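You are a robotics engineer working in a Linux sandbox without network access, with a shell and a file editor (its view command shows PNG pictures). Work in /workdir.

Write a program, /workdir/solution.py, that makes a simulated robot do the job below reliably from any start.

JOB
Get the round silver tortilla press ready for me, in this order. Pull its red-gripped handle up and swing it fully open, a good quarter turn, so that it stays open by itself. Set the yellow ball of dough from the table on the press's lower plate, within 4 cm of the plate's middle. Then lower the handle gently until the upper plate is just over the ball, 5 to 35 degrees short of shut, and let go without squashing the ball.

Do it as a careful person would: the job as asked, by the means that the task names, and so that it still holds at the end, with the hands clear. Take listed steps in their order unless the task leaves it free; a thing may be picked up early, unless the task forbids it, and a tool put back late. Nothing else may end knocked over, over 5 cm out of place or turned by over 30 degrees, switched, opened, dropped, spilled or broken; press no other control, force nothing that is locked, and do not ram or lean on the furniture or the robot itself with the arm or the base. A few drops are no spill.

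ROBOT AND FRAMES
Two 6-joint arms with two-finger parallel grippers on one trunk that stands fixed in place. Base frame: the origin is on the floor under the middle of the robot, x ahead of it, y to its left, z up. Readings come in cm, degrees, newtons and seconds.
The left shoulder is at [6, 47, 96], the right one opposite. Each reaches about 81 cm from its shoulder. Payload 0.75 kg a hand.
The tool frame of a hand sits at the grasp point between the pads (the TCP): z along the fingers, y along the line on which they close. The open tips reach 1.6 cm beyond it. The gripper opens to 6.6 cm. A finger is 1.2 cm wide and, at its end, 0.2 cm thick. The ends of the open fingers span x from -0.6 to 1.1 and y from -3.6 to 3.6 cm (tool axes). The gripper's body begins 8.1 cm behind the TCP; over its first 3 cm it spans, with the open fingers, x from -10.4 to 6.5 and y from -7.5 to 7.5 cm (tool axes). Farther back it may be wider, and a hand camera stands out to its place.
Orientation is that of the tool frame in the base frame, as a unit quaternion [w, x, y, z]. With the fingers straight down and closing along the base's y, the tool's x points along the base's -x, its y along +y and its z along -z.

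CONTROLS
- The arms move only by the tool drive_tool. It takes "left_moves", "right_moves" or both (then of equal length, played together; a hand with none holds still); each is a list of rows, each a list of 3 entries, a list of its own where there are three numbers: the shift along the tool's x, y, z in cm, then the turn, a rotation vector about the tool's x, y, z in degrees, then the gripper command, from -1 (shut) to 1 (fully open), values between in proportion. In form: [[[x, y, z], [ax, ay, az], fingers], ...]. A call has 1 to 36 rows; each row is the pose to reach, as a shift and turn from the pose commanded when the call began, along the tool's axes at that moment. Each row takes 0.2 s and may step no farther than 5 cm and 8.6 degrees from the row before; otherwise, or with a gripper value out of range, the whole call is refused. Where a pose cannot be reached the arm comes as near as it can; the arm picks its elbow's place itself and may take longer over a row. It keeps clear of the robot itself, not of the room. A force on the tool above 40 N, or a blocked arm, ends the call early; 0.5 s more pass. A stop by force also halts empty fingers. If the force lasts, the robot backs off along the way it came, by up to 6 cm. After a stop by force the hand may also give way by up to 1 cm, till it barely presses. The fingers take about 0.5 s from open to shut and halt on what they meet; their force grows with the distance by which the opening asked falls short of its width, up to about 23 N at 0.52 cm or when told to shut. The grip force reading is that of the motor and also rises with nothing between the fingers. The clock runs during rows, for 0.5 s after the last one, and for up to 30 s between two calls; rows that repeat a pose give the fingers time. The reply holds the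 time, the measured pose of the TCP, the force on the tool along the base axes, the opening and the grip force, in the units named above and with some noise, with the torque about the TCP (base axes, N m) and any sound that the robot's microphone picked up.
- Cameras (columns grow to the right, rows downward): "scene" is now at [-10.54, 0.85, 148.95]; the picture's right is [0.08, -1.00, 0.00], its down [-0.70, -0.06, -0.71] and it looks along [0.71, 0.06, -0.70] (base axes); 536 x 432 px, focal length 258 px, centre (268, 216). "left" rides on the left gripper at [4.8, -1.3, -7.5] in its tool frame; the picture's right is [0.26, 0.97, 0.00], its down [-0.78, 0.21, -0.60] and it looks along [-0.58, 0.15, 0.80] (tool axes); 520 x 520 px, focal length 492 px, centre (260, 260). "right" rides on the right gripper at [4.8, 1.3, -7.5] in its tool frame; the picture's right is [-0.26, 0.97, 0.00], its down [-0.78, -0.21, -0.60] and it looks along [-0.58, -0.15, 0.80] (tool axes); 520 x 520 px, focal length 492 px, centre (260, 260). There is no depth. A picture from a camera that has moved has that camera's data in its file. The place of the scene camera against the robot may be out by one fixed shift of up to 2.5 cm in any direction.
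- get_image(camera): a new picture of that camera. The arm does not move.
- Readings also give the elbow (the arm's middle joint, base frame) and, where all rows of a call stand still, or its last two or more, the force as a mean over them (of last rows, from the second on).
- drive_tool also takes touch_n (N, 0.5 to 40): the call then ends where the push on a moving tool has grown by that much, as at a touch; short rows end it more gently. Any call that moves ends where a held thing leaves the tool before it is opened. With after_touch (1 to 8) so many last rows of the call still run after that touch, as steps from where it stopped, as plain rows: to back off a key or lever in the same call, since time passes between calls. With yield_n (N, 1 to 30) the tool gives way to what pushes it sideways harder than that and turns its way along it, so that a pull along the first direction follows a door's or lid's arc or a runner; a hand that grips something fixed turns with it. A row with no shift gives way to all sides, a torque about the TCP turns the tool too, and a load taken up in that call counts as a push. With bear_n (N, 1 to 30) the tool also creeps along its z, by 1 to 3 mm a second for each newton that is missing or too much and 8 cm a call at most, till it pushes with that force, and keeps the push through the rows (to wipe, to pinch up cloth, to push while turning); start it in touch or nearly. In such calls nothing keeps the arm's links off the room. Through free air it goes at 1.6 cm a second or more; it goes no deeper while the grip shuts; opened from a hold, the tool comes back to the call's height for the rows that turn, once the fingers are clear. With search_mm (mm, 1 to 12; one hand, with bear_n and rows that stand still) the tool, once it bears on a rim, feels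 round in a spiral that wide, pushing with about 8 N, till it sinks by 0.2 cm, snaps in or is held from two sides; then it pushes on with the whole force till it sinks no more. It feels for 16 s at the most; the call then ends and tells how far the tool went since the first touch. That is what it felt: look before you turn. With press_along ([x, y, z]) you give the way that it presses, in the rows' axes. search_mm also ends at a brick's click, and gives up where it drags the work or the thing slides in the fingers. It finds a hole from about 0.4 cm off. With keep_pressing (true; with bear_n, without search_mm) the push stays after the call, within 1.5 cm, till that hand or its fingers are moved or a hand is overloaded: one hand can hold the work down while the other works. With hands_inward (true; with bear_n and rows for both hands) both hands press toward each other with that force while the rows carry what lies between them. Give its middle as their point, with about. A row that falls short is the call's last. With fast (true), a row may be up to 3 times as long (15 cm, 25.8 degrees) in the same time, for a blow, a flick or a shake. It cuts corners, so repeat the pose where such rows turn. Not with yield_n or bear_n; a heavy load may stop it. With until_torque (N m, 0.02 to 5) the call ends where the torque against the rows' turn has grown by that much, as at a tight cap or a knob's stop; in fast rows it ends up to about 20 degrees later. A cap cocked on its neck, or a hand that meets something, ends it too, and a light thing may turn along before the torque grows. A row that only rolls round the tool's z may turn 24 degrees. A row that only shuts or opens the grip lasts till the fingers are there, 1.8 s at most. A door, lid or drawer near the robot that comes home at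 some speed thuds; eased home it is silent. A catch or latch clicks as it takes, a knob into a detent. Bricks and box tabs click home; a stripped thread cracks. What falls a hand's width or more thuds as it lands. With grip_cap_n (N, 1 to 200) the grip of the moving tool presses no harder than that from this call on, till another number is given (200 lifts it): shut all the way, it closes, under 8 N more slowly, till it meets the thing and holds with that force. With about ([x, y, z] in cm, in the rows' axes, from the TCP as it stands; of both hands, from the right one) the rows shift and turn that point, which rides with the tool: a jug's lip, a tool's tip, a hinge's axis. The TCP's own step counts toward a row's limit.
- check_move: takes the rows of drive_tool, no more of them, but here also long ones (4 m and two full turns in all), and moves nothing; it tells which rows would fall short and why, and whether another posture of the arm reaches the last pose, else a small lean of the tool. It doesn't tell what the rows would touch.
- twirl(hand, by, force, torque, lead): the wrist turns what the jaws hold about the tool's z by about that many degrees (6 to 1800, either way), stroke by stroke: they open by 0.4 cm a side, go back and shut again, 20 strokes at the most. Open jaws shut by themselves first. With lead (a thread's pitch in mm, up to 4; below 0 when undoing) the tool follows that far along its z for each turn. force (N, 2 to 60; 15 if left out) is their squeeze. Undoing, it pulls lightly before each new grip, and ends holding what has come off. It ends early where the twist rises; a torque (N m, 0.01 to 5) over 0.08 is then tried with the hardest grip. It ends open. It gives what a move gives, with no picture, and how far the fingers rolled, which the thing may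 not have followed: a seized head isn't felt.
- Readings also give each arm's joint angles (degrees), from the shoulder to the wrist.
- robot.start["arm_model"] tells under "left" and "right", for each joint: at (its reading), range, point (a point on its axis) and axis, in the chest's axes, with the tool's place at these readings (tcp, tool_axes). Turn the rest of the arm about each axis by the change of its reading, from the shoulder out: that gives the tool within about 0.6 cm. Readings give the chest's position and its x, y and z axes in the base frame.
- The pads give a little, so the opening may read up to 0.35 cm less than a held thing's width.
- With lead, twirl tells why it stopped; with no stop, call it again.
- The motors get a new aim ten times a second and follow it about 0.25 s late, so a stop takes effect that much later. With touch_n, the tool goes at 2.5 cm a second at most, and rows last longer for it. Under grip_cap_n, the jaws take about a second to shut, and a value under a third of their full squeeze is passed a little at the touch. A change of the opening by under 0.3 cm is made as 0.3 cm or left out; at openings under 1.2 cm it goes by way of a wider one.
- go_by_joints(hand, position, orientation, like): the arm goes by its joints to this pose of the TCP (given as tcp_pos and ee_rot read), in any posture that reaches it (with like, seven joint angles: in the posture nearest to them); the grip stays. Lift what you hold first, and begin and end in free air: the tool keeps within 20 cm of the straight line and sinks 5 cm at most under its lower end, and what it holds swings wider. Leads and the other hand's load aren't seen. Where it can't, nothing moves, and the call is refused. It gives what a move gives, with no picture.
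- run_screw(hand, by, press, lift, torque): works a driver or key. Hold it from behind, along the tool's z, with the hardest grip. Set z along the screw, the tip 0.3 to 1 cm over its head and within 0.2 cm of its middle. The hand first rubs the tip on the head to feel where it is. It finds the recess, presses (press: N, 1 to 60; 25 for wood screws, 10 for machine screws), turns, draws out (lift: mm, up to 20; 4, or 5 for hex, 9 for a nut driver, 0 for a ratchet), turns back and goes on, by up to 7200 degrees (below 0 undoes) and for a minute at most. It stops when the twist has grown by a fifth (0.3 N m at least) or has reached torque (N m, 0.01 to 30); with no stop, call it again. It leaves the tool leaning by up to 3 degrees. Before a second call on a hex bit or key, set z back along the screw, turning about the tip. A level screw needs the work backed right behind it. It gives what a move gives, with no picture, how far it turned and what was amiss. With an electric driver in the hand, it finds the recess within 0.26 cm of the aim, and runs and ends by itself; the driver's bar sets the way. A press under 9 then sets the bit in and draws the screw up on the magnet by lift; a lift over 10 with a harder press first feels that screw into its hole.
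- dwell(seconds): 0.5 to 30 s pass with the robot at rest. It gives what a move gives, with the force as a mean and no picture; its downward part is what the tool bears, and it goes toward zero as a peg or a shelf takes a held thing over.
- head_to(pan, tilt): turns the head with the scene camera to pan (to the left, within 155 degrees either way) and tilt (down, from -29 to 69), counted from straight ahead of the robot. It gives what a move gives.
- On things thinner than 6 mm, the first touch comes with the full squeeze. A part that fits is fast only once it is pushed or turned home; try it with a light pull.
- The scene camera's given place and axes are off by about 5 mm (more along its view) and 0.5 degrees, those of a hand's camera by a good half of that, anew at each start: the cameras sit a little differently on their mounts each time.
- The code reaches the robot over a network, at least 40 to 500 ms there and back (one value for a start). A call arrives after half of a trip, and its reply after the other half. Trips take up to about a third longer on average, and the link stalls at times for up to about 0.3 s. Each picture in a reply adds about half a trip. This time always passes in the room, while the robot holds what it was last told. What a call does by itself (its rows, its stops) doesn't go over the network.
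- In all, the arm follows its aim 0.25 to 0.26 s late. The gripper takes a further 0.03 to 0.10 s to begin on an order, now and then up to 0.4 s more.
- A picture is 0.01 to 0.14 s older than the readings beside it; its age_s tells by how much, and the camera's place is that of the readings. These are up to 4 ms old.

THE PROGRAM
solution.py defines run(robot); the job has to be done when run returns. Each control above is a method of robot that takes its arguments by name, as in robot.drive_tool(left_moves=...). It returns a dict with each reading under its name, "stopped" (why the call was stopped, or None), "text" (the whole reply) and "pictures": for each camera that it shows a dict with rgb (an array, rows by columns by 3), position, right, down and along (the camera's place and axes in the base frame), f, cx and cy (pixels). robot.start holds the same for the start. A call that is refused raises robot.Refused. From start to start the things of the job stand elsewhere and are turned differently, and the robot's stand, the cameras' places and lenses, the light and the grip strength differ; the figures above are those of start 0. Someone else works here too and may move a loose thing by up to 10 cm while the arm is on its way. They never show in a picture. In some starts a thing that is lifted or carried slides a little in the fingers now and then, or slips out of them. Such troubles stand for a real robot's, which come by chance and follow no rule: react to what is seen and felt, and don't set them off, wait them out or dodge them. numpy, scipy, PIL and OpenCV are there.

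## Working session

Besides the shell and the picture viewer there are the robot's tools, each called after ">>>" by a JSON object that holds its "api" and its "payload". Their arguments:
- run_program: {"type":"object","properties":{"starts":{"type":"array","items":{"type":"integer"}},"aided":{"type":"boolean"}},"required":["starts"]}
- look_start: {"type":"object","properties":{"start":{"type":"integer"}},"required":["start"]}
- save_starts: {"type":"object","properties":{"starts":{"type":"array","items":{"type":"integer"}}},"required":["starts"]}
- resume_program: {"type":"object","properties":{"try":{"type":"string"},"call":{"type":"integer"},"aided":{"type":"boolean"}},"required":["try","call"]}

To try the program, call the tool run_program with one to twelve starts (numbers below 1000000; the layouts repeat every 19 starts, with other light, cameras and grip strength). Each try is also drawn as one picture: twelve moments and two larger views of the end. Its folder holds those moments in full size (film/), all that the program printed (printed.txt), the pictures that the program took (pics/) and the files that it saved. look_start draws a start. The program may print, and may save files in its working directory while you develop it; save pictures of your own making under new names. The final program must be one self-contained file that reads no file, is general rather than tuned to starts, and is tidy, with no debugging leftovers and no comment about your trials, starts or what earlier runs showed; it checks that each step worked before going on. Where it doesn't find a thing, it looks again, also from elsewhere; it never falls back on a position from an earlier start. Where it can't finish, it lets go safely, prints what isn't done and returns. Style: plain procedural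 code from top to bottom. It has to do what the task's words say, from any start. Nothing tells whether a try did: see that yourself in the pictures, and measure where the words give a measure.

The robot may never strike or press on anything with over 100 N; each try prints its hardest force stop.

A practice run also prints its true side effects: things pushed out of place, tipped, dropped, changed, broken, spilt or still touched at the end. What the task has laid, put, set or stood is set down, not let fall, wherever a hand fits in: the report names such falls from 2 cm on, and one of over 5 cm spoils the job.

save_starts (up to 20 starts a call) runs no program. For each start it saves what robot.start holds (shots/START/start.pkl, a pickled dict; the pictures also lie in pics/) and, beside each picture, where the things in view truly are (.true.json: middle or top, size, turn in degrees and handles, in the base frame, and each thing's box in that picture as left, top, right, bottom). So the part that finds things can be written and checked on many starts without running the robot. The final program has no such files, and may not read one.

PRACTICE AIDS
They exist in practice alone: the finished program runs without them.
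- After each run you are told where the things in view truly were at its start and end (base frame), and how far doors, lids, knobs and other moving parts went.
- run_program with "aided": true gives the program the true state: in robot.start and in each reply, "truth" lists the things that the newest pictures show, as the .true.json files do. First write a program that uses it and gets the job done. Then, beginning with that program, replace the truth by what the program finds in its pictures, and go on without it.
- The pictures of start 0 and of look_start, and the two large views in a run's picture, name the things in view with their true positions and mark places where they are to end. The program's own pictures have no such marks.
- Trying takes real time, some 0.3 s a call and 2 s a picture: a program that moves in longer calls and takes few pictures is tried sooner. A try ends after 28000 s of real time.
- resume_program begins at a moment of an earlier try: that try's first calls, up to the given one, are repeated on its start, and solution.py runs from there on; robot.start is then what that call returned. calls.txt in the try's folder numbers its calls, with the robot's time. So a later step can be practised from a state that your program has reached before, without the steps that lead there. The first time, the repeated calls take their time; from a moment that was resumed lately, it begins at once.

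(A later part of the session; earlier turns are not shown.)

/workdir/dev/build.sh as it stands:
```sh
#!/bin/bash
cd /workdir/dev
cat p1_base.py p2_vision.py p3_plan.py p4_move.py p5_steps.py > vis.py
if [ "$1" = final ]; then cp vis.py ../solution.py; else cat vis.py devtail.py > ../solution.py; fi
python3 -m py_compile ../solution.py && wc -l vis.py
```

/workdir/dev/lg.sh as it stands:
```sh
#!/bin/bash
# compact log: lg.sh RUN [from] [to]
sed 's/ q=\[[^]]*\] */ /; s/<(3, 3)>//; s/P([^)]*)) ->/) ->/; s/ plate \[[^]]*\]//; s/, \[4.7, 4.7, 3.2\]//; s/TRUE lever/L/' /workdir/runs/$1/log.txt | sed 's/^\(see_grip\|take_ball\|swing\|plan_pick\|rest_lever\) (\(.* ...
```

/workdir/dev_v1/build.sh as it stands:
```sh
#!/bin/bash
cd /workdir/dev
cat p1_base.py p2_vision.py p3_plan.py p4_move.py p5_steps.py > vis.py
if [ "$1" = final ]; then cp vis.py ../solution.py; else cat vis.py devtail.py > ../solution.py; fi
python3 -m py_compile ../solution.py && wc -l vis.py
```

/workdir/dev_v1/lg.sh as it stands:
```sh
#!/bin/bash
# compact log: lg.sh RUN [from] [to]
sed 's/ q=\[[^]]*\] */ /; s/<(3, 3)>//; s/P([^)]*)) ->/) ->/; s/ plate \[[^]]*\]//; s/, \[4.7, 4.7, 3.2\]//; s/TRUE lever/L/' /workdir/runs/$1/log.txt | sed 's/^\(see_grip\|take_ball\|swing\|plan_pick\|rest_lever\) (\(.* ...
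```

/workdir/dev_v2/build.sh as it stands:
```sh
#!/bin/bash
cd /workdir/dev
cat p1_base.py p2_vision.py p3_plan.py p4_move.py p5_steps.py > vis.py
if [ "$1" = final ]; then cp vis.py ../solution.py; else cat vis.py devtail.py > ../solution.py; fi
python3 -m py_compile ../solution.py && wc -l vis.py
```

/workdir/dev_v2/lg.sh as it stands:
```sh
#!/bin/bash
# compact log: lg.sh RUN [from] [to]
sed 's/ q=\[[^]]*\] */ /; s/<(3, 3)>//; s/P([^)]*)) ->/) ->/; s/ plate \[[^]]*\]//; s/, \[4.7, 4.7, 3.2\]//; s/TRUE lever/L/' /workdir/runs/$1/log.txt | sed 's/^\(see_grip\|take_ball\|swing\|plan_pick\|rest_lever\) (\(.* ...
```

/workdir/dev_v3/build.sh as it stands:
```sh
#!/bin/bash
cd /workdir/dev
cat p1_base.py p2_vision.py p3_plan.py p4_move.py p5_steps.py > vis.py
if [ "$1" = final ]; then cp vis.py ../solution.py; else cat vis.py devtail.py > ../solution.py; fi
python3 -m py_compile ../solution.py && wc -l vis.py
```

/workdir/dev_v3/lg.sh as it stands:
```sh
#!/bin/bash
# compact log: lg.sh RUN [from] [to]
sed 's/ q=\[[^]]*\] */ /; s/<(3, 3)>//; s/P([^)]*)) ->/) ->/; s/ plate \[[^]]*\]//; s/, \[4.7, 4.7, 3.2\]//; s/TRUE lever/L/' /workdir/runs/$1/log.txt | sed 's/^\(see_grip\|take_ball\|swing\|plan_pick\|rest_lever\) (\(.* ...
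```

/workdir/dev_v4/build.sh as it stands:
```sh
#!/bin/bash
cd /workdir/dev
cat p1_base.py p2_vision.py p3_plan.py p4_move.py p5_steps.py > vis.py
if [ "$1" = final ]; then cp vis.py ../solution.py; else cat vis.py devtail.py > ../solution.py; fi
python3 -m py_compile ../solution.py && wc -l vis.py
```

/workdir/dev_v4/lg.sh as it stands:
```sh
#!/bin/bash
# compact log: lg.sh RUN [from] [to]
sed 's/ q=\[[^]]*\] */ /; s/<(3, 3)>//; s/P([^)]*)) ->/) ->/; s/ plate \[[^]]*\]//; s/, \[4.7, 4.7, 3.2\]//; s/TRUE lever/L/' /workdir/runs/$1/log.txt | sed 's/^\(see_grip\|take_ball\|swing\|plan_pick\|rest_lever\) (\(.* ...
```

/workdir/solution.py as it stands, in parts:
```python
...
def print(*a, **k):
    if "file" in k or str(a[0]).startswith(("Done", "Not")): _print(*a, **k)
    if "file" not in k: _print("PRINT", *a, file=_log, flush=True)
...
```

```bash
cd /workdir/runs && ../dev/lg.sh 033_start2003 1 75 200
```

```text
ball_in_hand () -> None
steer_ball ( [0.0, 0.0, 1.2]  0.40 2.00) -> None
ball_in_hand () -> None
steer_ball ( [0.0, 0.0, 0.45]  0.30 0.30) -> None
set_ball_down ( [0.0, 0.0, 0.0] ) -> None
after reaction [28.54, 1.44, 89.83]
camera_error ([29.01, 45.11, 110.73]  left 6.60) -> [-0.15, 0.14, 0.15]
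camera_error ([28.54, 1.44, 89.83]  right 6.60) -> [-0.24, 0.14, 0.23]
   #1 t=233.5 right n=22 p=[29.1, -45.49, 110.71] F=[6.8, 2.4, 2.7] w=6.6 g=0.1 
travel ( right [29.0, -45.0, 110.0]  ) -> True
   #2 head_to {'pan': 0, 'tilt': 52}
   #3 pic scene | L (105.0, [43.0, -5.3, 80.0], [43.0, -15.3, 104.6]) ball ([31.5, -0.9, 78.1], 109)
find_press (None) -> P([44.31, 3.07, 76.0] yaw 1.2 ang 105.2 [])
   #4 pic scene | L (105.0, [43.0, -5.3, 80.0], [43.0, -15.3, 104.6]) ball ([31.5, -0.9, 78.1], 109)
find_press () -> P([44.29, 3.05, 76.0] yaw 1.2 ang 105.1 [])
find_ball () -> [32.92, -3.04, 77.6]
plan_pick ( [32.92, -3.04, 77.6] [44.29, 3.05, 80.4]) -> (-0.51 )
   #5 t=245.8 right n=20 p=[23.62, -3.14, 89.37] F=[-3.1, -14.2, 1.7] w=6.6 g=0.1 
travel ( right [23.63, -3.04, 86.69]  ) -> True
   #6 pic right | L (105.0, [43.0, -5.3, 80.0], [43.0, -15.3, 104.6]) ball ([31.5, -0.9, 78.1], 109)
see_ball ( [32.92, -3.04, 77.6] 3.80) -> [32.14, -0.4, 78.6]
   #7 t=249.9 right n=9 p=[28.88, -0.01, 83.38] F=[-5.9, -17.2, 2.2] w=6.6 g=0.1 
   #8 t=251.0 right n=1 p=[29.21, 0.08, 83.42] F=[0.4, 8.3, 3.9] w=6.6 g=0.0 
   #9 t=252.1 right n=1 p=[29.09, -0.3, 83.11] F=[2.5, 7.6, 0.6] w=6.6 g=0.0 
settle ( right [29.07, -0.4, 83.27]  0.25) -> True
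   #10 pic right | L (105.0, [43.0, -5.3, 80.0], [43.0, -15.3, 104.6]) ball ([31.5, -0.9, 78.1], 109)
see_ball ( [32.14, -0.4, 78.6] 1.80) -> [32.45, -0.57, 77.92]
   #11 t=255.1 right n=4 p=[31.56, -0.95, 80.25] F=[-7.2, -16.1, 4.2] w=6.6 g=0.1 
   #12 t=256.3 right n=1 p=[31.8, -0.52, 80.29] F=[-7.4, -14.8, 3.5] w=6.6 g=0.1 
settle ( right [31.79, -0.57, 80.24]  0.25) -> True
   #13 pic right | L (105.0, [43.0, -5.3, 80.0], [43.0, -15.3, 104.6]) ball ([31.5, -0.9, 78.1], 109)
see_ball ( [32.45, -0.57, 77.92] 1.40) -> [31.86, -0.59, 77.99]
   #14 t=259.7 right n=2 p=[32.0, -0.32, 79.07] F=[-1.7, -4.4, 5.1] w=6.6 g=0.0 
   #15 t=260.8 right n=1 p=[32.05, -0.39, 78.86] F=[1.2, 1.2, 3.2] w=6.6 g=0.1 
   #16 t=261.9 right n=1 p=[31.93, -0.58, 78.79] F=[-0.4, -3.0, 3.8] w=6.6 g=0.1 
settle ( right [31.82, -0.59, 78.84]  0.25) -> True
   #17 t=266.8 right n=10 p=[31.73, -0.68, 78.59] F=[-0.2, -2.0, 2.2] w=3.93 g=3.7 
   #18 pic right | L (105.0, [43.0, -5.3, 80.0], [43.0, -15.3, 104.6]) ball ([31.7, -0.9, 78.2], 106)
see_ball ( [31.77, -0.69, 77.74] 1.00) -> [32.01, -1.04, 78.25]
ball_in_hand () -> [-0.12, -0.36, 0.43]
take_ball (  [32.92, -3.04, 77.6]  3.80) -> [-0.12, -0.36, 0.43]
   #19 t=272.1 right n=8 p=[31.93, 2.23, 85.18] F=[-7.4, -21.3, -0.5] w=3.09 g=3.4 
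   #20 pic right | L (105.0, [43.0, -5.3, 80.0], [43.0, -15.3, 104.6]) ball ([32.2, 2.0, 84.9], 87)
see_ball ( [31.97, 2.26, 84.33] 1.00) -> [32.46, 1.98, 84.71]
ball_in_hand () -> [-0.33, -0.21, 0.64]
   #21 t=275.4 right n=5 p=[31.84, 1.96, 82.74] F=[-7.6, -21.5, 1.4] w=3.09 g=4.2 
settle ( right [31.69, 2.08, 82.71]  0.30 0.60) -> True
steer_ball ( [32.22, 1.81, 82.25]  0.30 0.60) -> None
   #22 pic right | L (105.0, [43.0, -5.3, 80.0], [43.0, -15.3, 104.6]) ball ([32.1, 1.7, 82.4], 89)
see_ball ( [31.87, 1.95, 81.89] 1.00) -> [32.31, 1.94, 82.35]
ball_in_hand () -> [-0.29, 0.03, 0.54]
   #23 t=279.3 right n=6 p=[42.74, 4.61, 82.56] F=[-14.5, -22.4, 2.0] w=3.09 g=3.5 
settle ( right [43.1, 4.51, 82.63]  0.40 2.00) -> True
steer_ball ( [43.51, 4.74, 82.25]  0.40 2.00) -> None
   #24 pic right | L (105.0, [43.0, -5.3, 80.0], [43.0, -15.3, 104.6]) ball ([43.2, 4.7, 82.5], 87)
see_ball ( [42.77, 4.62, 81.71] 1.00) -> [43.22, 4.94, 82.15]
ball_in_hand () -> [-0.38, 0.09, 0.6]
   #25 t=282.0 right n=3 p=[43.06, 4.55, 81.97] F=[-13.5, -20.2, 2.1] w=3.09 g=3.8 
settle ( right [43.03, 4.41, 81.9]  0.30 0.30) -> True
steer_ball ( [43.51, 4.74, 81.5]  0.30 0.30) -> None
   #26 t=284.1 right n=5 p=[43.18, 4.64, 82.02] F=[-14.3, -23.7, 1.3] w=6.6 g=0.0 
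   #27 t=286.6 right n=8 p=[40.94, 3.11, 86.48] F=[15.2, 22.9, -3.1] w=6.6 g=0.0 
set_ball_down ( [43.51, 4.74, 81.05] ) -> None
   #28 t=292.0 right n=22 p=[31.22, -35.4, 112.79] F=[9.5, 5.4, 7.7] w=6.6 g=0.1 
   #29 t=294.0 right n=5 p=[29.29, -45.45, 110.91] F=[11.3, 1.4, 7.2] w=6.6 g=0.1 
travel ( right [29.0, -45.0, 110.0]  ) -> True
   #30 pic scene | L (105.0, [43.0, -5.3, 80.0], [43.0, -15.3, 104.6]) ball ([43.1, 5.4, 80.9], 109)
find_press () -> P([44.32, 3.05, 76.0] yaw 1.2 ang 105.1 [])
find_ball () -> [44.89, 3.37, 80.4]
choose_hold ( 83.00 ()) -> (right (90.00 10.00 0.00 0.00 0.00))
   #31 t=300.7 right n=22 p=[34.93, -25.54, 113.74] F=[0.2, 2.7, 6.4] w=6.6 g=0.0 
   #32 t=303.2 right n=8 p=[36.86, -20.31, 112.0] F=[-2.3, 1.9, 5.7] w=6.6 g=0.0 
travel ( right [37.03, -19.74, 109.46]  ) -> True
   #33 pic right | L (105.0, [43.0, -5.3, 80.0], [43.0, -15.3, 104.6]) ball ([43.1, 5.4, 80.9], 109)
see_grip ( right  3.00) -> [44.42, -13.24, 104.64]
```

View /workdir/runs/033_start2003/film.png

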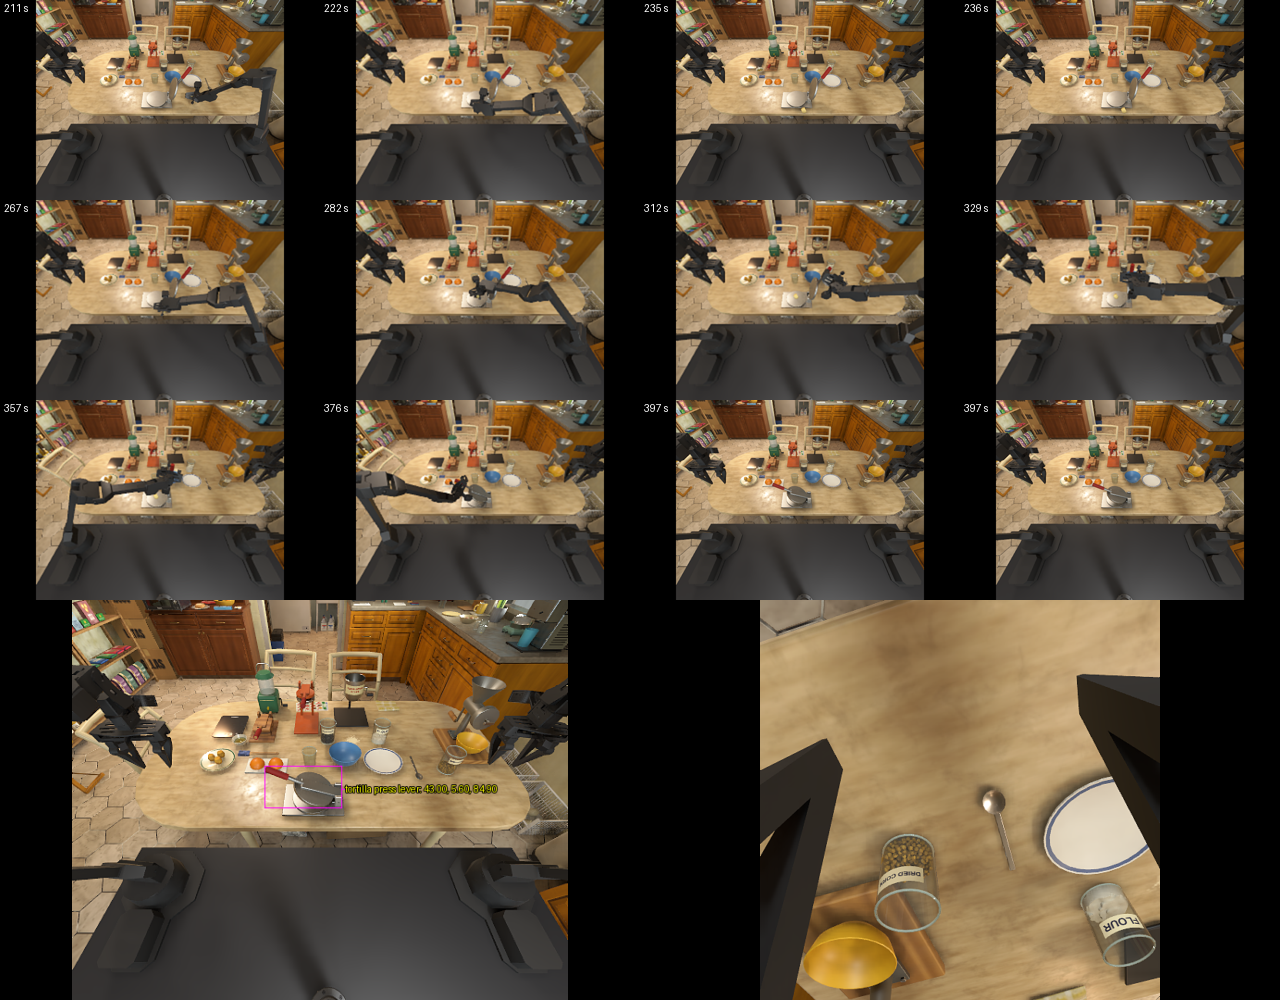

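```bash
cd /workdir/dev && ./build.sh final && cd .. && awk 'length>120' solution.py; python3 -m pyflakes solution.py 2>&1 | head; diff dev/final_026.py solution.py
```

```text
1246 vis.py
python3.13: No module named pyflakes
41a42,43
> LANE = -12.3  # the x at which it passes between the press and the table's edge
> LEG = 7  # poses on each straight leg of its way
78c80,81
< SEARCH_SPOTS = np.array([(0, -2, 0), (0, -19, 0), (0, -34, 0), (0, -45, 0), (0, 12, 0), (10, -26, 0),
---
> BEHIND_LID = (0, -19, 0)
> SEARCH_SPOTS = np.array([BEHIND_LID, (0, -2, 0), (0, -34, 0), (0, -45, 0), (0, 12, 0), (10, -26, 0),
675c678
<     """A way for the held ball, level, to over a place: round the open lever, low, and inside the table's edge.
---
>     """A way for the held ball, level, to over a place. Gives its merit and the tool's places and axes, or None.
677c680,681
<     Gives its merit and the tool's places and axes, or None. The way has five corners (x, y, z, turn).
---
>     The way has six corners (x, y, z, turn), and its last leg is level. It leads round the open lever and
>     keeps low and clear of the edges of table and press, since a ball that falls on an edge rolls away.
680,681c684,686
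<     blend = np.maximum(1 - abs(np.linspace(0, 4, 33)[:, None] - np.arange(5)), 0)
<     corners = np.linspace(begin, end, 5)
---
>     blend = np.maximum(1 - abs(np.linspace(0, 5, 5 * LEG + 1)[:, None] - np.arange(6)), 0)
>     last_leg = (end - begin) * [1, 1, 0, 0] / max(norm((end - begin)[:2]) / abs(LANE), 1.0)
>     corners = np.vstack([np.linspace(begin, end - last_leg, 5), end])
683,685c688,690
<         squared = -10 - np.degrees(np.arctan2(grasp[1, 2], grasp[0, 2]))
<         corners[1:4, :3] = [(begin[0] - 4, min(begin[1], -27), begin[2]), (-12, -23, end[2]), (-12, -4, end[2])]
<         corners[2:, 3] = squared
---
>         corners[1:5, :3] = [(max(begin[0] - 4, LANE), min(begin[1], -27), begin[2]), (LANE, -21, end[2] - 1),
>                             (LANE, -8, end[2] - 1), (LANE, -2, end[2])]
>         corners[2:, 3] = -10 - np.degrees(np.arctan2(grasp[1, 2], grasp[0, 2]))
688c693
<         way = blend @ tries.reshape(-1, 5, 4)
---
>         way = blend @ tries.reshape(-1, 6, 4)
697,698c702,705
<         risk = (0.015 + 0.0015 * drop ** 2 + 0.03 * np.maximum(drop - HIGHEST_CARRY, 0) ** 2
<                 + 0.03 * np.maximum(-way[..., 0] - 11.5, 0) ** 2)
---
>         beside = box_distance(way * [1, 1, 0, 0], *BASE)
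>         brink = np.clip((3.8 - beside) / 1.5, 0, 1) * np.clip((norm(way[..., :2]) - 6.5) / 2, 0, 1)
>         risk = (0.015 + 0.002 * drop ** 2 + 0.03 * np.maximum(drop - HIGHEST_CARRY, 0) ** 2
>                 + 0.015 * brink * way[..., 2] + 0.03 * np.maximum(LANE - way[..., 0], 0) ** 2)
702c709,710
<     freedom = np.diag(np.r_[0, 0, 0, 0, 3, 3, 0.3, 10, 1, 3, 1, 10, 1, 2, 1, 10, 0, 0, 0, 10])
---
>     freedom = np.diag(np.ravel([(0, 0, 0, 0), (3, 3, 0.3, 10), (0.5, 2, 1, 8), (0.3, 1, 1, 8), (0.3, 0.7, 0, 8),
>                                 (0, 0, 0, 10)]))
1130a1139,1145
> def steer_ball(rig, place, rot, within, step):
>     """Bring the ball's middle straight to a place, however it has slid in the fingers, if it is still in them."""
>     held = ball_in_hand(rig)
>     if held is not None:
>         settle(rig, "right", place - rot @ held, rot, within, step)
> 
> 
1132,1136c1147,1152
<     """Lower the held ball till its middle is at this place, open the fingers and draw them back."""
<     for height, within, step in ((HOVER, 0.4, 1.0), (0.45, 0.3, 0.3)):
<         held = ball_in_hand(rig)
<         if held is not None:
<             settle(rig, "right", place + [0, 0, height] - rot @ held, rot, within, step)
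---
>     """Lower the held ball till its middle is at this place, open the fingers and draw them back.
> 
>     Fingers that have lost the ball first go straight up, so that they don't drag it along.
>     """
>     steer_ball(rig, place + [0, 0, HOVER], rot, 0.4, 2.0)
>     steer_ball(rig, place + [0, 0, 0.45], rot, 0.3, 0.3)
1138c1154,1155
<         back_off(rig, "right", 4)
---
>         pos, axes = tool_pose(rig, "right")
>         glide(rig, "right", pos + [0, 0, 4.5], axes)
1157,1159c1174,1176
<     _, way, axes = carry
<     # The arm sags as it draws in, but hardly as it passes the lever, where the ball is highest.
<     sag = np.interp(np.linspace(0, 1, len(way)), [0.25, 0.5, 1.0], [1.0, 0.0, 0.8])
---
>     way, axes, rot = carry[1][:-LEG], carry[2][:-LEG], carry[2][-1]
>     # The arm sags as it draws in, but hardly as it passes the lever.
>     sag = np.interp(np.arange(len(way)), [LEG, 2 * LEG], [1.0, 0.0])
1162,1163c1179,1181
<     rot = axes[-1]
<     if not follow(rig, "right", *spaced(*map(np.concatenate, zip(*parts)), 1.8)):
---
>     if follow(rig, "right", *spaced(*map(np.concatenate, zip(*parts)), 1.8)):
>         steer_ball(rig, way[-1] + axes[-1] @ BALL_HELD, axes[-1], 0.3, 0.6)
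>     else:
1186c1204
<         if merit < -2.2 and norm(clearing - ball) > 5:
---
>         if merit < -2.6 and norm(clearing - ball) > 5:
1188c1206
<             if other_merit > merit + 1.8:
---
>             if other_merit + plan_pick(press, clearing, place)[0] > merit + 0.8:
1215c1233
<                           last_ball=CLEARING, failed=[], aim={}, jaws={}, camera_error={})
---
>                           last_ball=BEHIND_LID, failed=[], aim={}, jaws={}, camera_error={})
```

```bash
cd /workdir; wc -l solution.py; python3 -c "import ast;ast.parse(open('solution.py').read());print('ok')"; grep -n "truth\|open(\|imwrite\|pickle\|DEBUG" solution.py | head; md5sum solution.py; ls runs | tail -5
```

```text
1246 solution.py
ok
203ed2481c7f98d024c408163e7f4dcd  solution.py
032_start2002
032_start2003
032_start4
032_start9
033_start2003
```

```bash
cd /workdir; sed -n 1,420p solution.py
```

```text
"""Open the tortilla press, set the dough ball on its plate and lower the handle onto it.

Lengths are in cm and angles in degrees. The scene camera gives the rough places and checks
each step; the hand cameras guide the last centimetres of each grasp.
"""
import itertools
from contextlib import suppress
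from functools import partial
from types import SimpleNamespace

import cv2
import numpy as np
from scipy.ndimage import map_coordinates
from scipy.optimize import least_squares
from scipy.spatial.transform import Rotation

# The press in its own frame: origin on the table under the plate's middle, x along the hinge,
# y toward the handle. The parts of the lever are given as they lie when it is shut.
TABLE_Z = 76.0
BASE = np.array([[-8.5, -12.8, 0.0], [8.5, 12.4, 1.1]])
PLATE_RADIUS = 8.5
PLATE_Z = 2.8
LID_Z = 4.2
PIVOT = np.array([0.0, -10.3, 4.0])
GRIP = np.array([0.0, 16.0, 7.3])
GRIP_SLOPE = 9.5
GRIP_LENGTH = 9.0
GRIP_RADIUS = 1.22
FULLY_OPEN = 105.0
UPRIGHT = 83.0  # from about 10 degrees below this, the lever falls shut by its weight
ON_BALL = 17.0

# The ball has a flat top and bottom and is widest at its middle.
BALL_RADIUS = 2.35
BALL_END_RADIUS = 1.77
BALL_HALF_HEIGHT = 1.6
BALL_TIPPED = 70.0

# Places for the ball's middle in the press's frame: its goal, and a spot well clear of the hinge.
ON_PLATE = np.array([0.0, 0.0, PLATE_Z + BALL_HALF_HEIGHT])
CLEARING = np.array([3.0, -31.0, BALL_HALF_HEIGHT])
LANE = -12.3  # the x at which it passes between the press and the table's edge
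LEG = 7  # poses on each straight leg of its way

# The robot. SIDE is the sign of an arm's y, BODY holds balls (x, y, z, radius) that cover an
# open hand in its tool frame, and TRUNK is the box on which the arms stand.
SIDE = {"left": 1, "right": -1}
UPPER_ARM = np.hypot(6.0, 30.0)
UPPER_ARM_BEND = np.arctan2(6.0, 30.0)
FOREARM = 30.0
HAND_LENGTH = 19.97
JAW_SPAN = 6.6
BODY = np.array(
    [(0, y * 3.4, 1.2, 0.5) for y in (-1, 1)]
    + [(0, y * 4.0, -1.5, 1.3) for y in (-1, 1)]
    + [(x * 1.2, y * 4.7, -5.0, 1.5) for x in (-1, 1) for y in (-1, 1)]
    + [(0, y, -9.0, 2.4) for y in (-6, -3, 0, 3, 6)]
    + [(4.8, y, -8.5, 2.0) for y in (-1.0, 1.0)]
    + [(x, 0, -11.5, 2.6) for x in (-5.0, -9.2)]
    + [(0, 0, z, 3.5) for z in (-13, -17, -20)])
DOWN = np.diag([-1.0, 1.0, -1.0])
TRUNK = np.array([[-50.0, -80.0, 0.0], [17.8, 80.0, 83.5]])

# Where a thing lies in the tool frame while the hand camera looks at it, and once it is held.
GRIP_LOOKS = np.array([[-4.0, 0.0, 10.0], [-0.5, 0.0, 4.5]])
GRIP_HELD = np.array([0.0, 0.0, -1.4])
BALL_LOOKS = np.array([[-5.0, 0.0, 12.0], [-1.0, 0.0, 5.5], [0.3, 0.0, 2.4]])
BALL_HELD = np.array([0.3, 0.0, 0.8])
TABLE_LOOK = np.array([-12.0, -2.5, 30.0])

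GRIP_SQUEEZE = 10.0  # newtons
BALL_SQUEEZE = 4.0  # newtons, too little to dent the dough
HOVER = 1.2  # the carried ball's height over table and plate
HIGHEST_CARRY = 4.0  # so that a ball that slips doesn't fall far
RETREAT = 7.0
SAG = np.array([0.1, 0.0, 0.7])  # by which a soft arm stays short of its command

# Where to look: the head's (pan, tilt), and spots in the press's frame for the hand camera.
HEAD_VIEWS = [(0, 52), (-14, 46), (14, 58), (-25, 60), (0, 36), (28, 48), (0, 68)]
BEHIND_LID = (0, -19, 0)
SEARCH_SPOTS = np.array([BEHIND_LID, (0, -2, 0), (0, -34, 0), (0, -45, 0), (0, 12, 0), (10, -26, 0),
                         (-11, -34, 0), (-11, -20, 0), (-11, -7, 0), (-11, 6, 0)])


class NotDone(Exception):
    """A step that could not be finished."""


# ---------------------------------------------------------------- geometry

def turn(axis, degrees):
    """Rotation matrices about one axis, for an angle or an array of angles."""
    angle = np.radians(np.asarray(degrees, float))
    i = "xyz".index(axis)
    j, k = (i + 1) % 3, (i + 2) % 3
    rot = np.zeros(angle.shape + (3, 3))
    rot[..., i, i] = 1.0
    rot[..., j, j] = rot[..., k, k] = np.cos(angle)
    rot[..., k, j] = np.sin(angle)
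    rot[..., j, k] = -np.sin(angle)
    return rot


def rotate(rot, vector):
    return (rot @ np.asarray(vector, float)[..., None])[..., 0]


def inverse(rot):
    return np.swapaxes(rot, -1, -2)


def norm(vector):
    return np.sqrt(np.einsum("...i,...i", vector, vector))


def as_vector(rot):
    return Rotation.from_matrix(rot).as_rotvec(degrees=True)


def as_matrix(vector):
    return Rotation.from_rotvec(vector, degrees=True).as_matrix()


def ring(radius, z, count=32):
    angle = np.linspace(0, 2 * np.pi, count, endpoint=False)
    return np.c_[radius * np.cos(angle), radius * np.sin(angle), np.full(count, z)]


def swung(points, angle):
    """Points of the lever, in the press's frame, when it is opened by this angle."""
    return PIVOT + rotate(turn("x", angle), np.asarray(points) - PIVOT)


def from_press(press, points):
    return press.origin + rotate(turn("z", press.yaw), points)


def to_press(press, points):
    return (points - press.origin) @ turn("z", press.yaw)


def grip_axes(press, angle):
    """The grip's axes in the base frame; y runs along it to its free end."""
    return turn("z", press.yaw) @ turn("x", np.asarray(angle) + GRIP_SLOPE)


# ---------------------------------------------------------------- the arm as a model

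def shoulder(hand):
    return np.array([6.0, 47.0 * SIDE[hand], 96.0])


def forward(hand, joints):
    """The tool's place and axes for six joint angles."""
    pan, lift, bend, roll, pitch, spin = np.moveaxis(joints, -1, 0)
    sign = -SIDE[hand]
    upper = turn("z", sign * pan) @ turn("y", lift)
    fore = upper @ turn("y", bend)
    rot = fore @ turn("z", sign * roll) @ turn("y", pitch) @ turn("z", sign * spin)
    wrist = shoulder(hand) + upper @ [6.0, 0.0, 30.0] + FOREARM * fore[..., 2]
    return wrist + HAND_LENGTH * rot[..., 2], rot


def posture(hand, pos, rot):
    """Joint angles for a tool pose, with the wrist's and the elbow's places."""
    wrist = pos - HAND_LENGTH * rot[..., 2]
    x, y, z = np.moveaxis(wrist - shoulder(hand), -1, 0)
    span = np.clip(np.sqrt(x * x + y * y + z * z), 5.0, UPPER_ARM + FOREARM - 1e-3)
    pan, slope = np.degrees(np.arctan2(y, x)), np.arctan2(np.hypot(x, y), z)
    at_shoulder = np.arccos((UPPER_ARM ** 2 + span ** 2 - FOREARM ** 2) / (2 * UPPER_ARM * span))
    at_wrist = np.arccos((FOREARM ** 2 + span ** 2 - UPPER_ARM ** 2) / (2 * FOREARM * span))
    lift = np.degrees(slope - at_shoulder - UPPER_ARM_BEND)
    fore_slope = np.degrees(slope + at_wrist)
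    fore = turn("z", pan) @ turn("y", fore_slope)
    rest = inverse(fore) @ rot
    roll = np.degrees(np.arctan2(rest[..., 1, 2], rest[..., 0, 2]))
    pitch = np.degrees(np.arccos(np.clip(rest[..., 2, 2], -1, 1)))
    spin = np.degrees(np.arctan2(rest[..., 2, 1], -rest[..., 2, 0]))
    sign = -SIDE[hand]
    joints = np.stack([sign * pan, lift, fore_slope - lift, sign * roll, pitch, sign * spin], -1)
    return joints, wrist, wrist - FOREARM * fore[..., 2]


def ease(hand, pos, rot):
    """How easily the arm follows a path (last axis), in cm or the like; below 0 it can't."""
    joints, wrist, _ = posture(hand, pos, rot)
    _, lift, bend, roll, pitch, spin = np.moveaxis(joints, -1, 0)
    margins = [(59.7 - norm(wrist - shoulder(hand))) / 1.8, (69 - lift) / 2.5, (165 - bend) / 4,
               (pitch - 12) / 4, (124 - pitch) / 3, (170 - abs(roll)) / 6, (170 - abs(spin)) / 6]
    jump = abs(np.diff(joints, axis=-2)).max(axis=(-1, -2), initial=0)
    return np.where(jump > 100, -9.0, np.min(margins, axis=(0, -1)))


def box_distance(points, low, high):
    return np.sqrt(sum((points[..., i] - np.clip(points[..., i], low[i], high[i])) ** 2 for i in range(3)))


def disc_distance(points, low, high):
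    outside = np.maximum(norm(points[..., :2]) - PLATE_RADIUS, 0)
    return np.sqrt(outside ** 2 + (points[..., 2] - np.clip(points[..., 2], low, high)) ** 2)


def press_distance(local, angle):
    """Distance of points in the press's frame from the press without its handle."""
    lever = (local - PIVOT) @ turn("x", angle) + PIVOT
    return np.min([box_distance(local, *BASE), disc_distance(local, 0, PLATE_Z),
                   box_distance(local, [-4.2, -11.8, 0], [4.2, -8.8, 7.0]),
                   disc_distance(lever, PLATE_Z, LID_Z + 0.2),
                   box_distance(lever, [-2.2, -11.0, 4.0], [2.2, 6.0, 5.6])], axis=0)


def clearance(hand, pos, rot, press, angle, purpose):
    """Free space round hand and forearm at each pose.

    At the "handle" the fingers may be at the handle, and at the "ball" their tips may be near the
    table. To "carry" adds the ball. On "travel" the hand also keeps above what stands behind the press.
    """
    _, wrist, elbow = posture(hand, pos, rot)
    body = np.vstack([BODY, [*BALL_HELD, BALL_RADIUS]]) if purpose == "carry" else BODY
    forearm = wrist[..., None, :] + np.linspace(0.2, 1, 5)[:, None] * (elbow - wrist)[..., None, :]
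    points = np.concatenate([pos[..., None, :] + body[:, :3] @ inverse(rot), forearm], axis=-2)
    radii = np.r_[body[:, 3], np.full(5, 3.5)]
    local = to_press(press, points)
    gaps = [local[..., 2], press_distance(local, angle), box_distance(points, *TRUNK)]
    if purpose != "handle":
        along = ((local - PIVOT) @ turn("x", angle) + PIVOT - GRIP) @ turn("x", GRIP_SLOPE)
        gaps.append(box_distance(along, [0, -10, 0], [0, GRIP_LENGTH / 2, 0]) - GRIP_RADIUS)
    if purpose == "travel":
        behind = points - press.origin
        gaps.append(box_distance(behind, [15, -99, 0], [99, 99, 11]))
        gaps.append(box_distance(behind, [27, -99, 0], [99, 99, 45]))
    gaps = np.array(gaps) - radii
    if purpose == "ball":
        gaps[0, ..., :4] += 3.0
        gaps[1, ..., :4] = 2 * gaps[1, ..., :4] + 0.8
    if purpose == "carry":
        gaps[:3, ..., [0, 1, len(BODY)]] += 1.3
    return gaps.min(axis=(0, -1))


# ---------------------------------------------------------------- pictures

def project(pic, points):
    offset = np.asarray(points, float) - pic["position"]
    depth = np.maximum(offset @ pic["along"], 0.5)
    return np.stack([pic["cx"] + pic["f"] * (offset @ pic["right"]) / depth,
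                     pic["cy"] + pic["f"] * (offset @ pic["down"]) / depth], -1)


def on_level(pic, pixels, z):
    """Where the rays through these pixels meet the height z."""
    pixels = np.asarray(pixels, float)
    ray = (pic["along"] + (pixels[..., :1] - pic["cx"]) / pic["f"] * pic["right"]
           + (pixels[..., 1:] - pic["cy"]) / pic["f"] * pic["down"])
    return pic["position"] + ray * ((z - pic["position"][2]) / ray[..., 2])[..., None]


def sample(image, pixels, outside=0.0):
    return map_coordinates(image, [pixels[..., 1] - 0.5, pixels[..., 0] - 0.5], order=1, cval=outside)


def shrunk(pic, factor):
    small = cv2.resize(np.asarray(pic["rgb"]), None, fx=1 / factor, fy=1 / factor, interpolation=cv2.INTER_AREA)
    return dict(pic, rgb=small, **{key: pic[key] / factor for key in ("f", "cx", "cy")})


def log_colours(pic, blur):
    smooth = cv2.GaussianBlur(np.asarray(pic["rgb"], np.float32), (0, 0), blur)
    return np.moveaxis(np.log(smooth + 10.0), -1, 0)


def redness(pic, blur):
    red, green, blue = log_colours(pic, blur)
    return red - green - 1.5 * abs(green - blue)


def yellowness(pic, blur):
    red, green, blue = log_colours(pic, blur)
    return green - blue - 1.5 * abs(red - green)


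def edge_normals(pixels):
    """Unit normals of a line of pixels, to the right as the line runs."""
    way = np.gradient(pixels, axis=-2)
    return way[..., ::-1] * [1, -1] / norm(way)[..., None]


def refine(score, start, spreads, axes=np.eye(3)):
    """Climb a score by ever finer random tries. score takes the tries and their spread."""
    rng, best = np.random.default_rng(0), np.asarray(start, float)
    for spread in spreads:
        tries = best + np.vstack([np.zeros(len(best)), spread * rng.normal(size=(150, len(best))) @ axes])
        scores = score(tries, spread)
        best = tries[np.argmax(scores)]
    return best, scores.max()


def press_edges():
    """Short strokes (from, to) along the edges of the base, the plate and the lever."""
    def strokes(corners, counts):
        pairs = zip(corners, np.roll(corners, -1, axis=0), counts)
        line = np.vstack([np.linspace(a, b, n, endpoint=False) for a, b, n in pairs])
        return np.stack([line, np.roll(line, -1, axis=0)], axis=1)

    (x0, y0, _), (x1, y1, z) = BASE
    base = strokes(np.array([[x0, y0, z], [x1, y0, z], [x1, y1, z], [x0, y1, z]]), [14, 20, 14, 20])
    plate = strokes(ring(PLATE_RADIUS, PLATE_Z, 40), [1] * 40)
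    lid = strokes(ring(PLATE_RADIUS, LID_Z, 40), [1] * 40)
    rod = np.linspace([0, 6.0, 5.6], [0, 11.5, 6.55], 6)
    rod = np.vstack([np.stack([rod[:-1], rod[1:]], axis=1) + [x, 0, 0] for x in (-0.7, 0.7)])
    return np.vstack([base, plate]), np.vstack([lid, rod])


def press_clues(pic, blur):
    """Pictures of what tells the press: slopes of light and colour, redness, and glare that hides edges."""
    r, g, b = log_colours(pic, blur)
    red = np.clip(redness(pic, 0.7) / 0.6, 0, 1)
    glare = np.clip((np.min(log_colours(pic, 1.0), axis=0) - 5.48) / 0.07, 0, 1)
    return [np.gradient(0.6 * g), np.gradient(1.5 * (r - b))], red, glare


def press_match(pic, clues, guesses):
    """How well each guess (x, y, yaw, lever angle) agrees with the edges and the red in a picture."""
    def pixels(points):
        origin = np.c_[guesses[:, :2], np.full(len(guesses), TABLE_Z)]
        return project(pic, origin[:, None] + points @ inverse(turn("z", guesses[:, 2])))

    def lever(points):
        return PIVOT + (points.reshape(-1, 3) - PIVOT) @ inverse(turn("x", guesses[:, 3]))

    slopes, red, glare = clues
    fixed, moving = press_edges()
    ends = np.concatenate([pixels(fixed.reshape(-1, 3)), pixels(lever(moving))], axis=1)
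    middle, way = (ends[:, ::2] + ends[:, 1::2]) / 2, ends[:, 1::2] - ends[:, ::2]
    way /= norm(way)[..., None] + 1e-9
    strength = 0.0
    for by_row, by_column in slopes:
        dv, du = sample(by_row, middle), sample(by_column, middle)
        across, along = du * way[..., 1] - dv * way[..., 0], du * way[..., 0] + dv * way[..., 1]
        strength = strength + across ** 2 - along ** 2
    strength = np.sqrt(np.maximum(strength, 0))
    edges = np.maximum(strength / (strength + 0.03), 0.25 * sample(glare, middle)).mean(axis=1)

    spots = [(x, y, 0) for x in (0, -2.8, 2.8) for y in np.linspace(-3.9, 3.9, 7)] + [(0, -5.3, 0), (0, 5.3, 0)]
    seen = sample(red, pixels(lever(GRIP + rotate(turn("x", GRIP_SLOPE), spots))))
    return edges + 0.3 * (seen[:, :7].mean(axis=1) - seen[:, 7:21].mean(axis=1) - 0.5 * seen[:, 21:].mean(axis=1))


def find_press(pic, known=None):
    """The press and its lever's angle in a picture of the scene camera, or None.

    A known press is taken to stand where it stood, unless the picture clearly shows otherwise.
    """
    coarse, fine = press_clues(pic, 1.5), press_clues(pic, 0.9)
    count, _, stats, centres = cv2.connectedComponentsWithStats((fine[1] > 0.55).astype(np.uint8))
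    yaws = np.arange(-180, 180, 4.0) if known is None else known.yaw + np.arange(-20, 21, 2.0)
    angles = np.arange(0, FULLY_OPEN + 1, 7.5 if known is None else 2.5)
    yaw, angle = (grid.ravel() for grid in np.meshgrid(yaws, angles))
    grip = rotate(turn("z", yaw), swung(GRIP, angle))
    guesses = [np.empty((0, 4))]
    if known is not None:
        guesses.append(np.c_[np.tile(known.origin[:2], (len(yaw), 1)), yaw, angle])
    for i in range(1, count):
        origin = on_level(pic, centres[i] + 0.5, TABLE_Z + grip[:, 2]) - grip
        area = stats[i, cv2.CC_STAT_AREA] * (norm(origin + grip - pic["position"]) / pic["f"]) ** 2
        likely = (area > 7) & (area < 60) & (abs(origin[:, 0] - 42) < 22) & (abs(origin[:, 1]) < 25)
        if known is not None:
            likely &= norm(origin[:, :2] - known.origin[:2]) < 15
        guesses.append(np.c_[origin[:, :2], yaw, angle][likely])
    guesses = np.vstack(guesses)
    if not len(guesses):
        return None

    def match(tries, _, clues=fine):
        beyond = np.maximum(abs(tries[:, 3] - FULLY_OPEN / 2) - FULLY_OPEN / 2 - 2, 0)
        score = press_match(pic, clues, tries) - 0.01 * beyond
        if known is None:
            return score
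        turned = np.maximum(abs(tries[:, 2] - known.yaw) - 0.5, 0)
        shifted = np.maximum(norm(tries[:, :2] - known.origin[:2]) - 0.5, 0)
        return score - np.minimum(0.02 * turned + 0.05 * shifted, 0.12) - 0.008 * turned

    ranked = guesses[np.argsort(-match(guesses, None, coarse))]
    fits = [refine(match, guess, np.geomspace(1.0, 0.08, 7), np.diag([0.7, 0.7, 2, 2.5])) for guess in ranked[:4]]
    (x, y, yaw, angle), score = max(fits, key=lambda fit: fit[1])
    if score < 0.5:
        return None
    if known is not None and abs(yaw - known.yaw) < 3:
        yaw = known.yaw
    return SimpleNamespace(origin=np.array([x, y, TABLE_Z]), yaw=yaw, angle=angle if angle > 4 else 0.0)


def locate_press(pic, press):
    """The press where a hand camera sees it, given where it is expected; or None."""
    pic = shrunk(pic, 4)
    clues, steps = press_clues(pic, 1.0), np.arange(-5, 5.1, 0.4)
    guesses = [*press.origin[:2], press.yaw, press.angle] + np.array(
        list(itertools.product(steps, steps, (-4, 0, 4), [0])))
    scores = press_match(pic, clues, guesses)
    (x, y, _, _), score = refine(lambda tries, _: press_match(pic, clues, tries), guesses[np.argmax(scores)],
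                                 np.geomspace(1.0, 0.1, 5), np.diag([0.3, 0.3, 1.5, 0]))
    if score < np.median(scores) + 0.12:
        return None
    return SimpleNamespace(origin=np.array([x, y, TABLE_Z]), yaw=press.yaw, angle=press.angle)


def ball_match(pic, places, hidden=None):
    """How much yellower than its surroundings a ball at each place looks."""
    middle = project(pic, places)
    size = BALL_RADIUS * pic["f"] / np.maximum((places - pic["position"]) @ pic["along"], 3.0)
    blur = float(np.clip(np.median(size) / 12, 0.7, 2.5))
    yellow, light = yellowness(pic, blur), log_colours(pic, blur)[1]
    if hidden is not None:
        yellow[hidden] = np.nan

    def values(image, radius, count):
        return sample(image, middle[:, None] + size[:, None, None] * ring(radius, 0, count)[:, :2], np.nan)

    def quantile(rows, share):
        seen = np.isfinite(rows).sum(axis=1)
```

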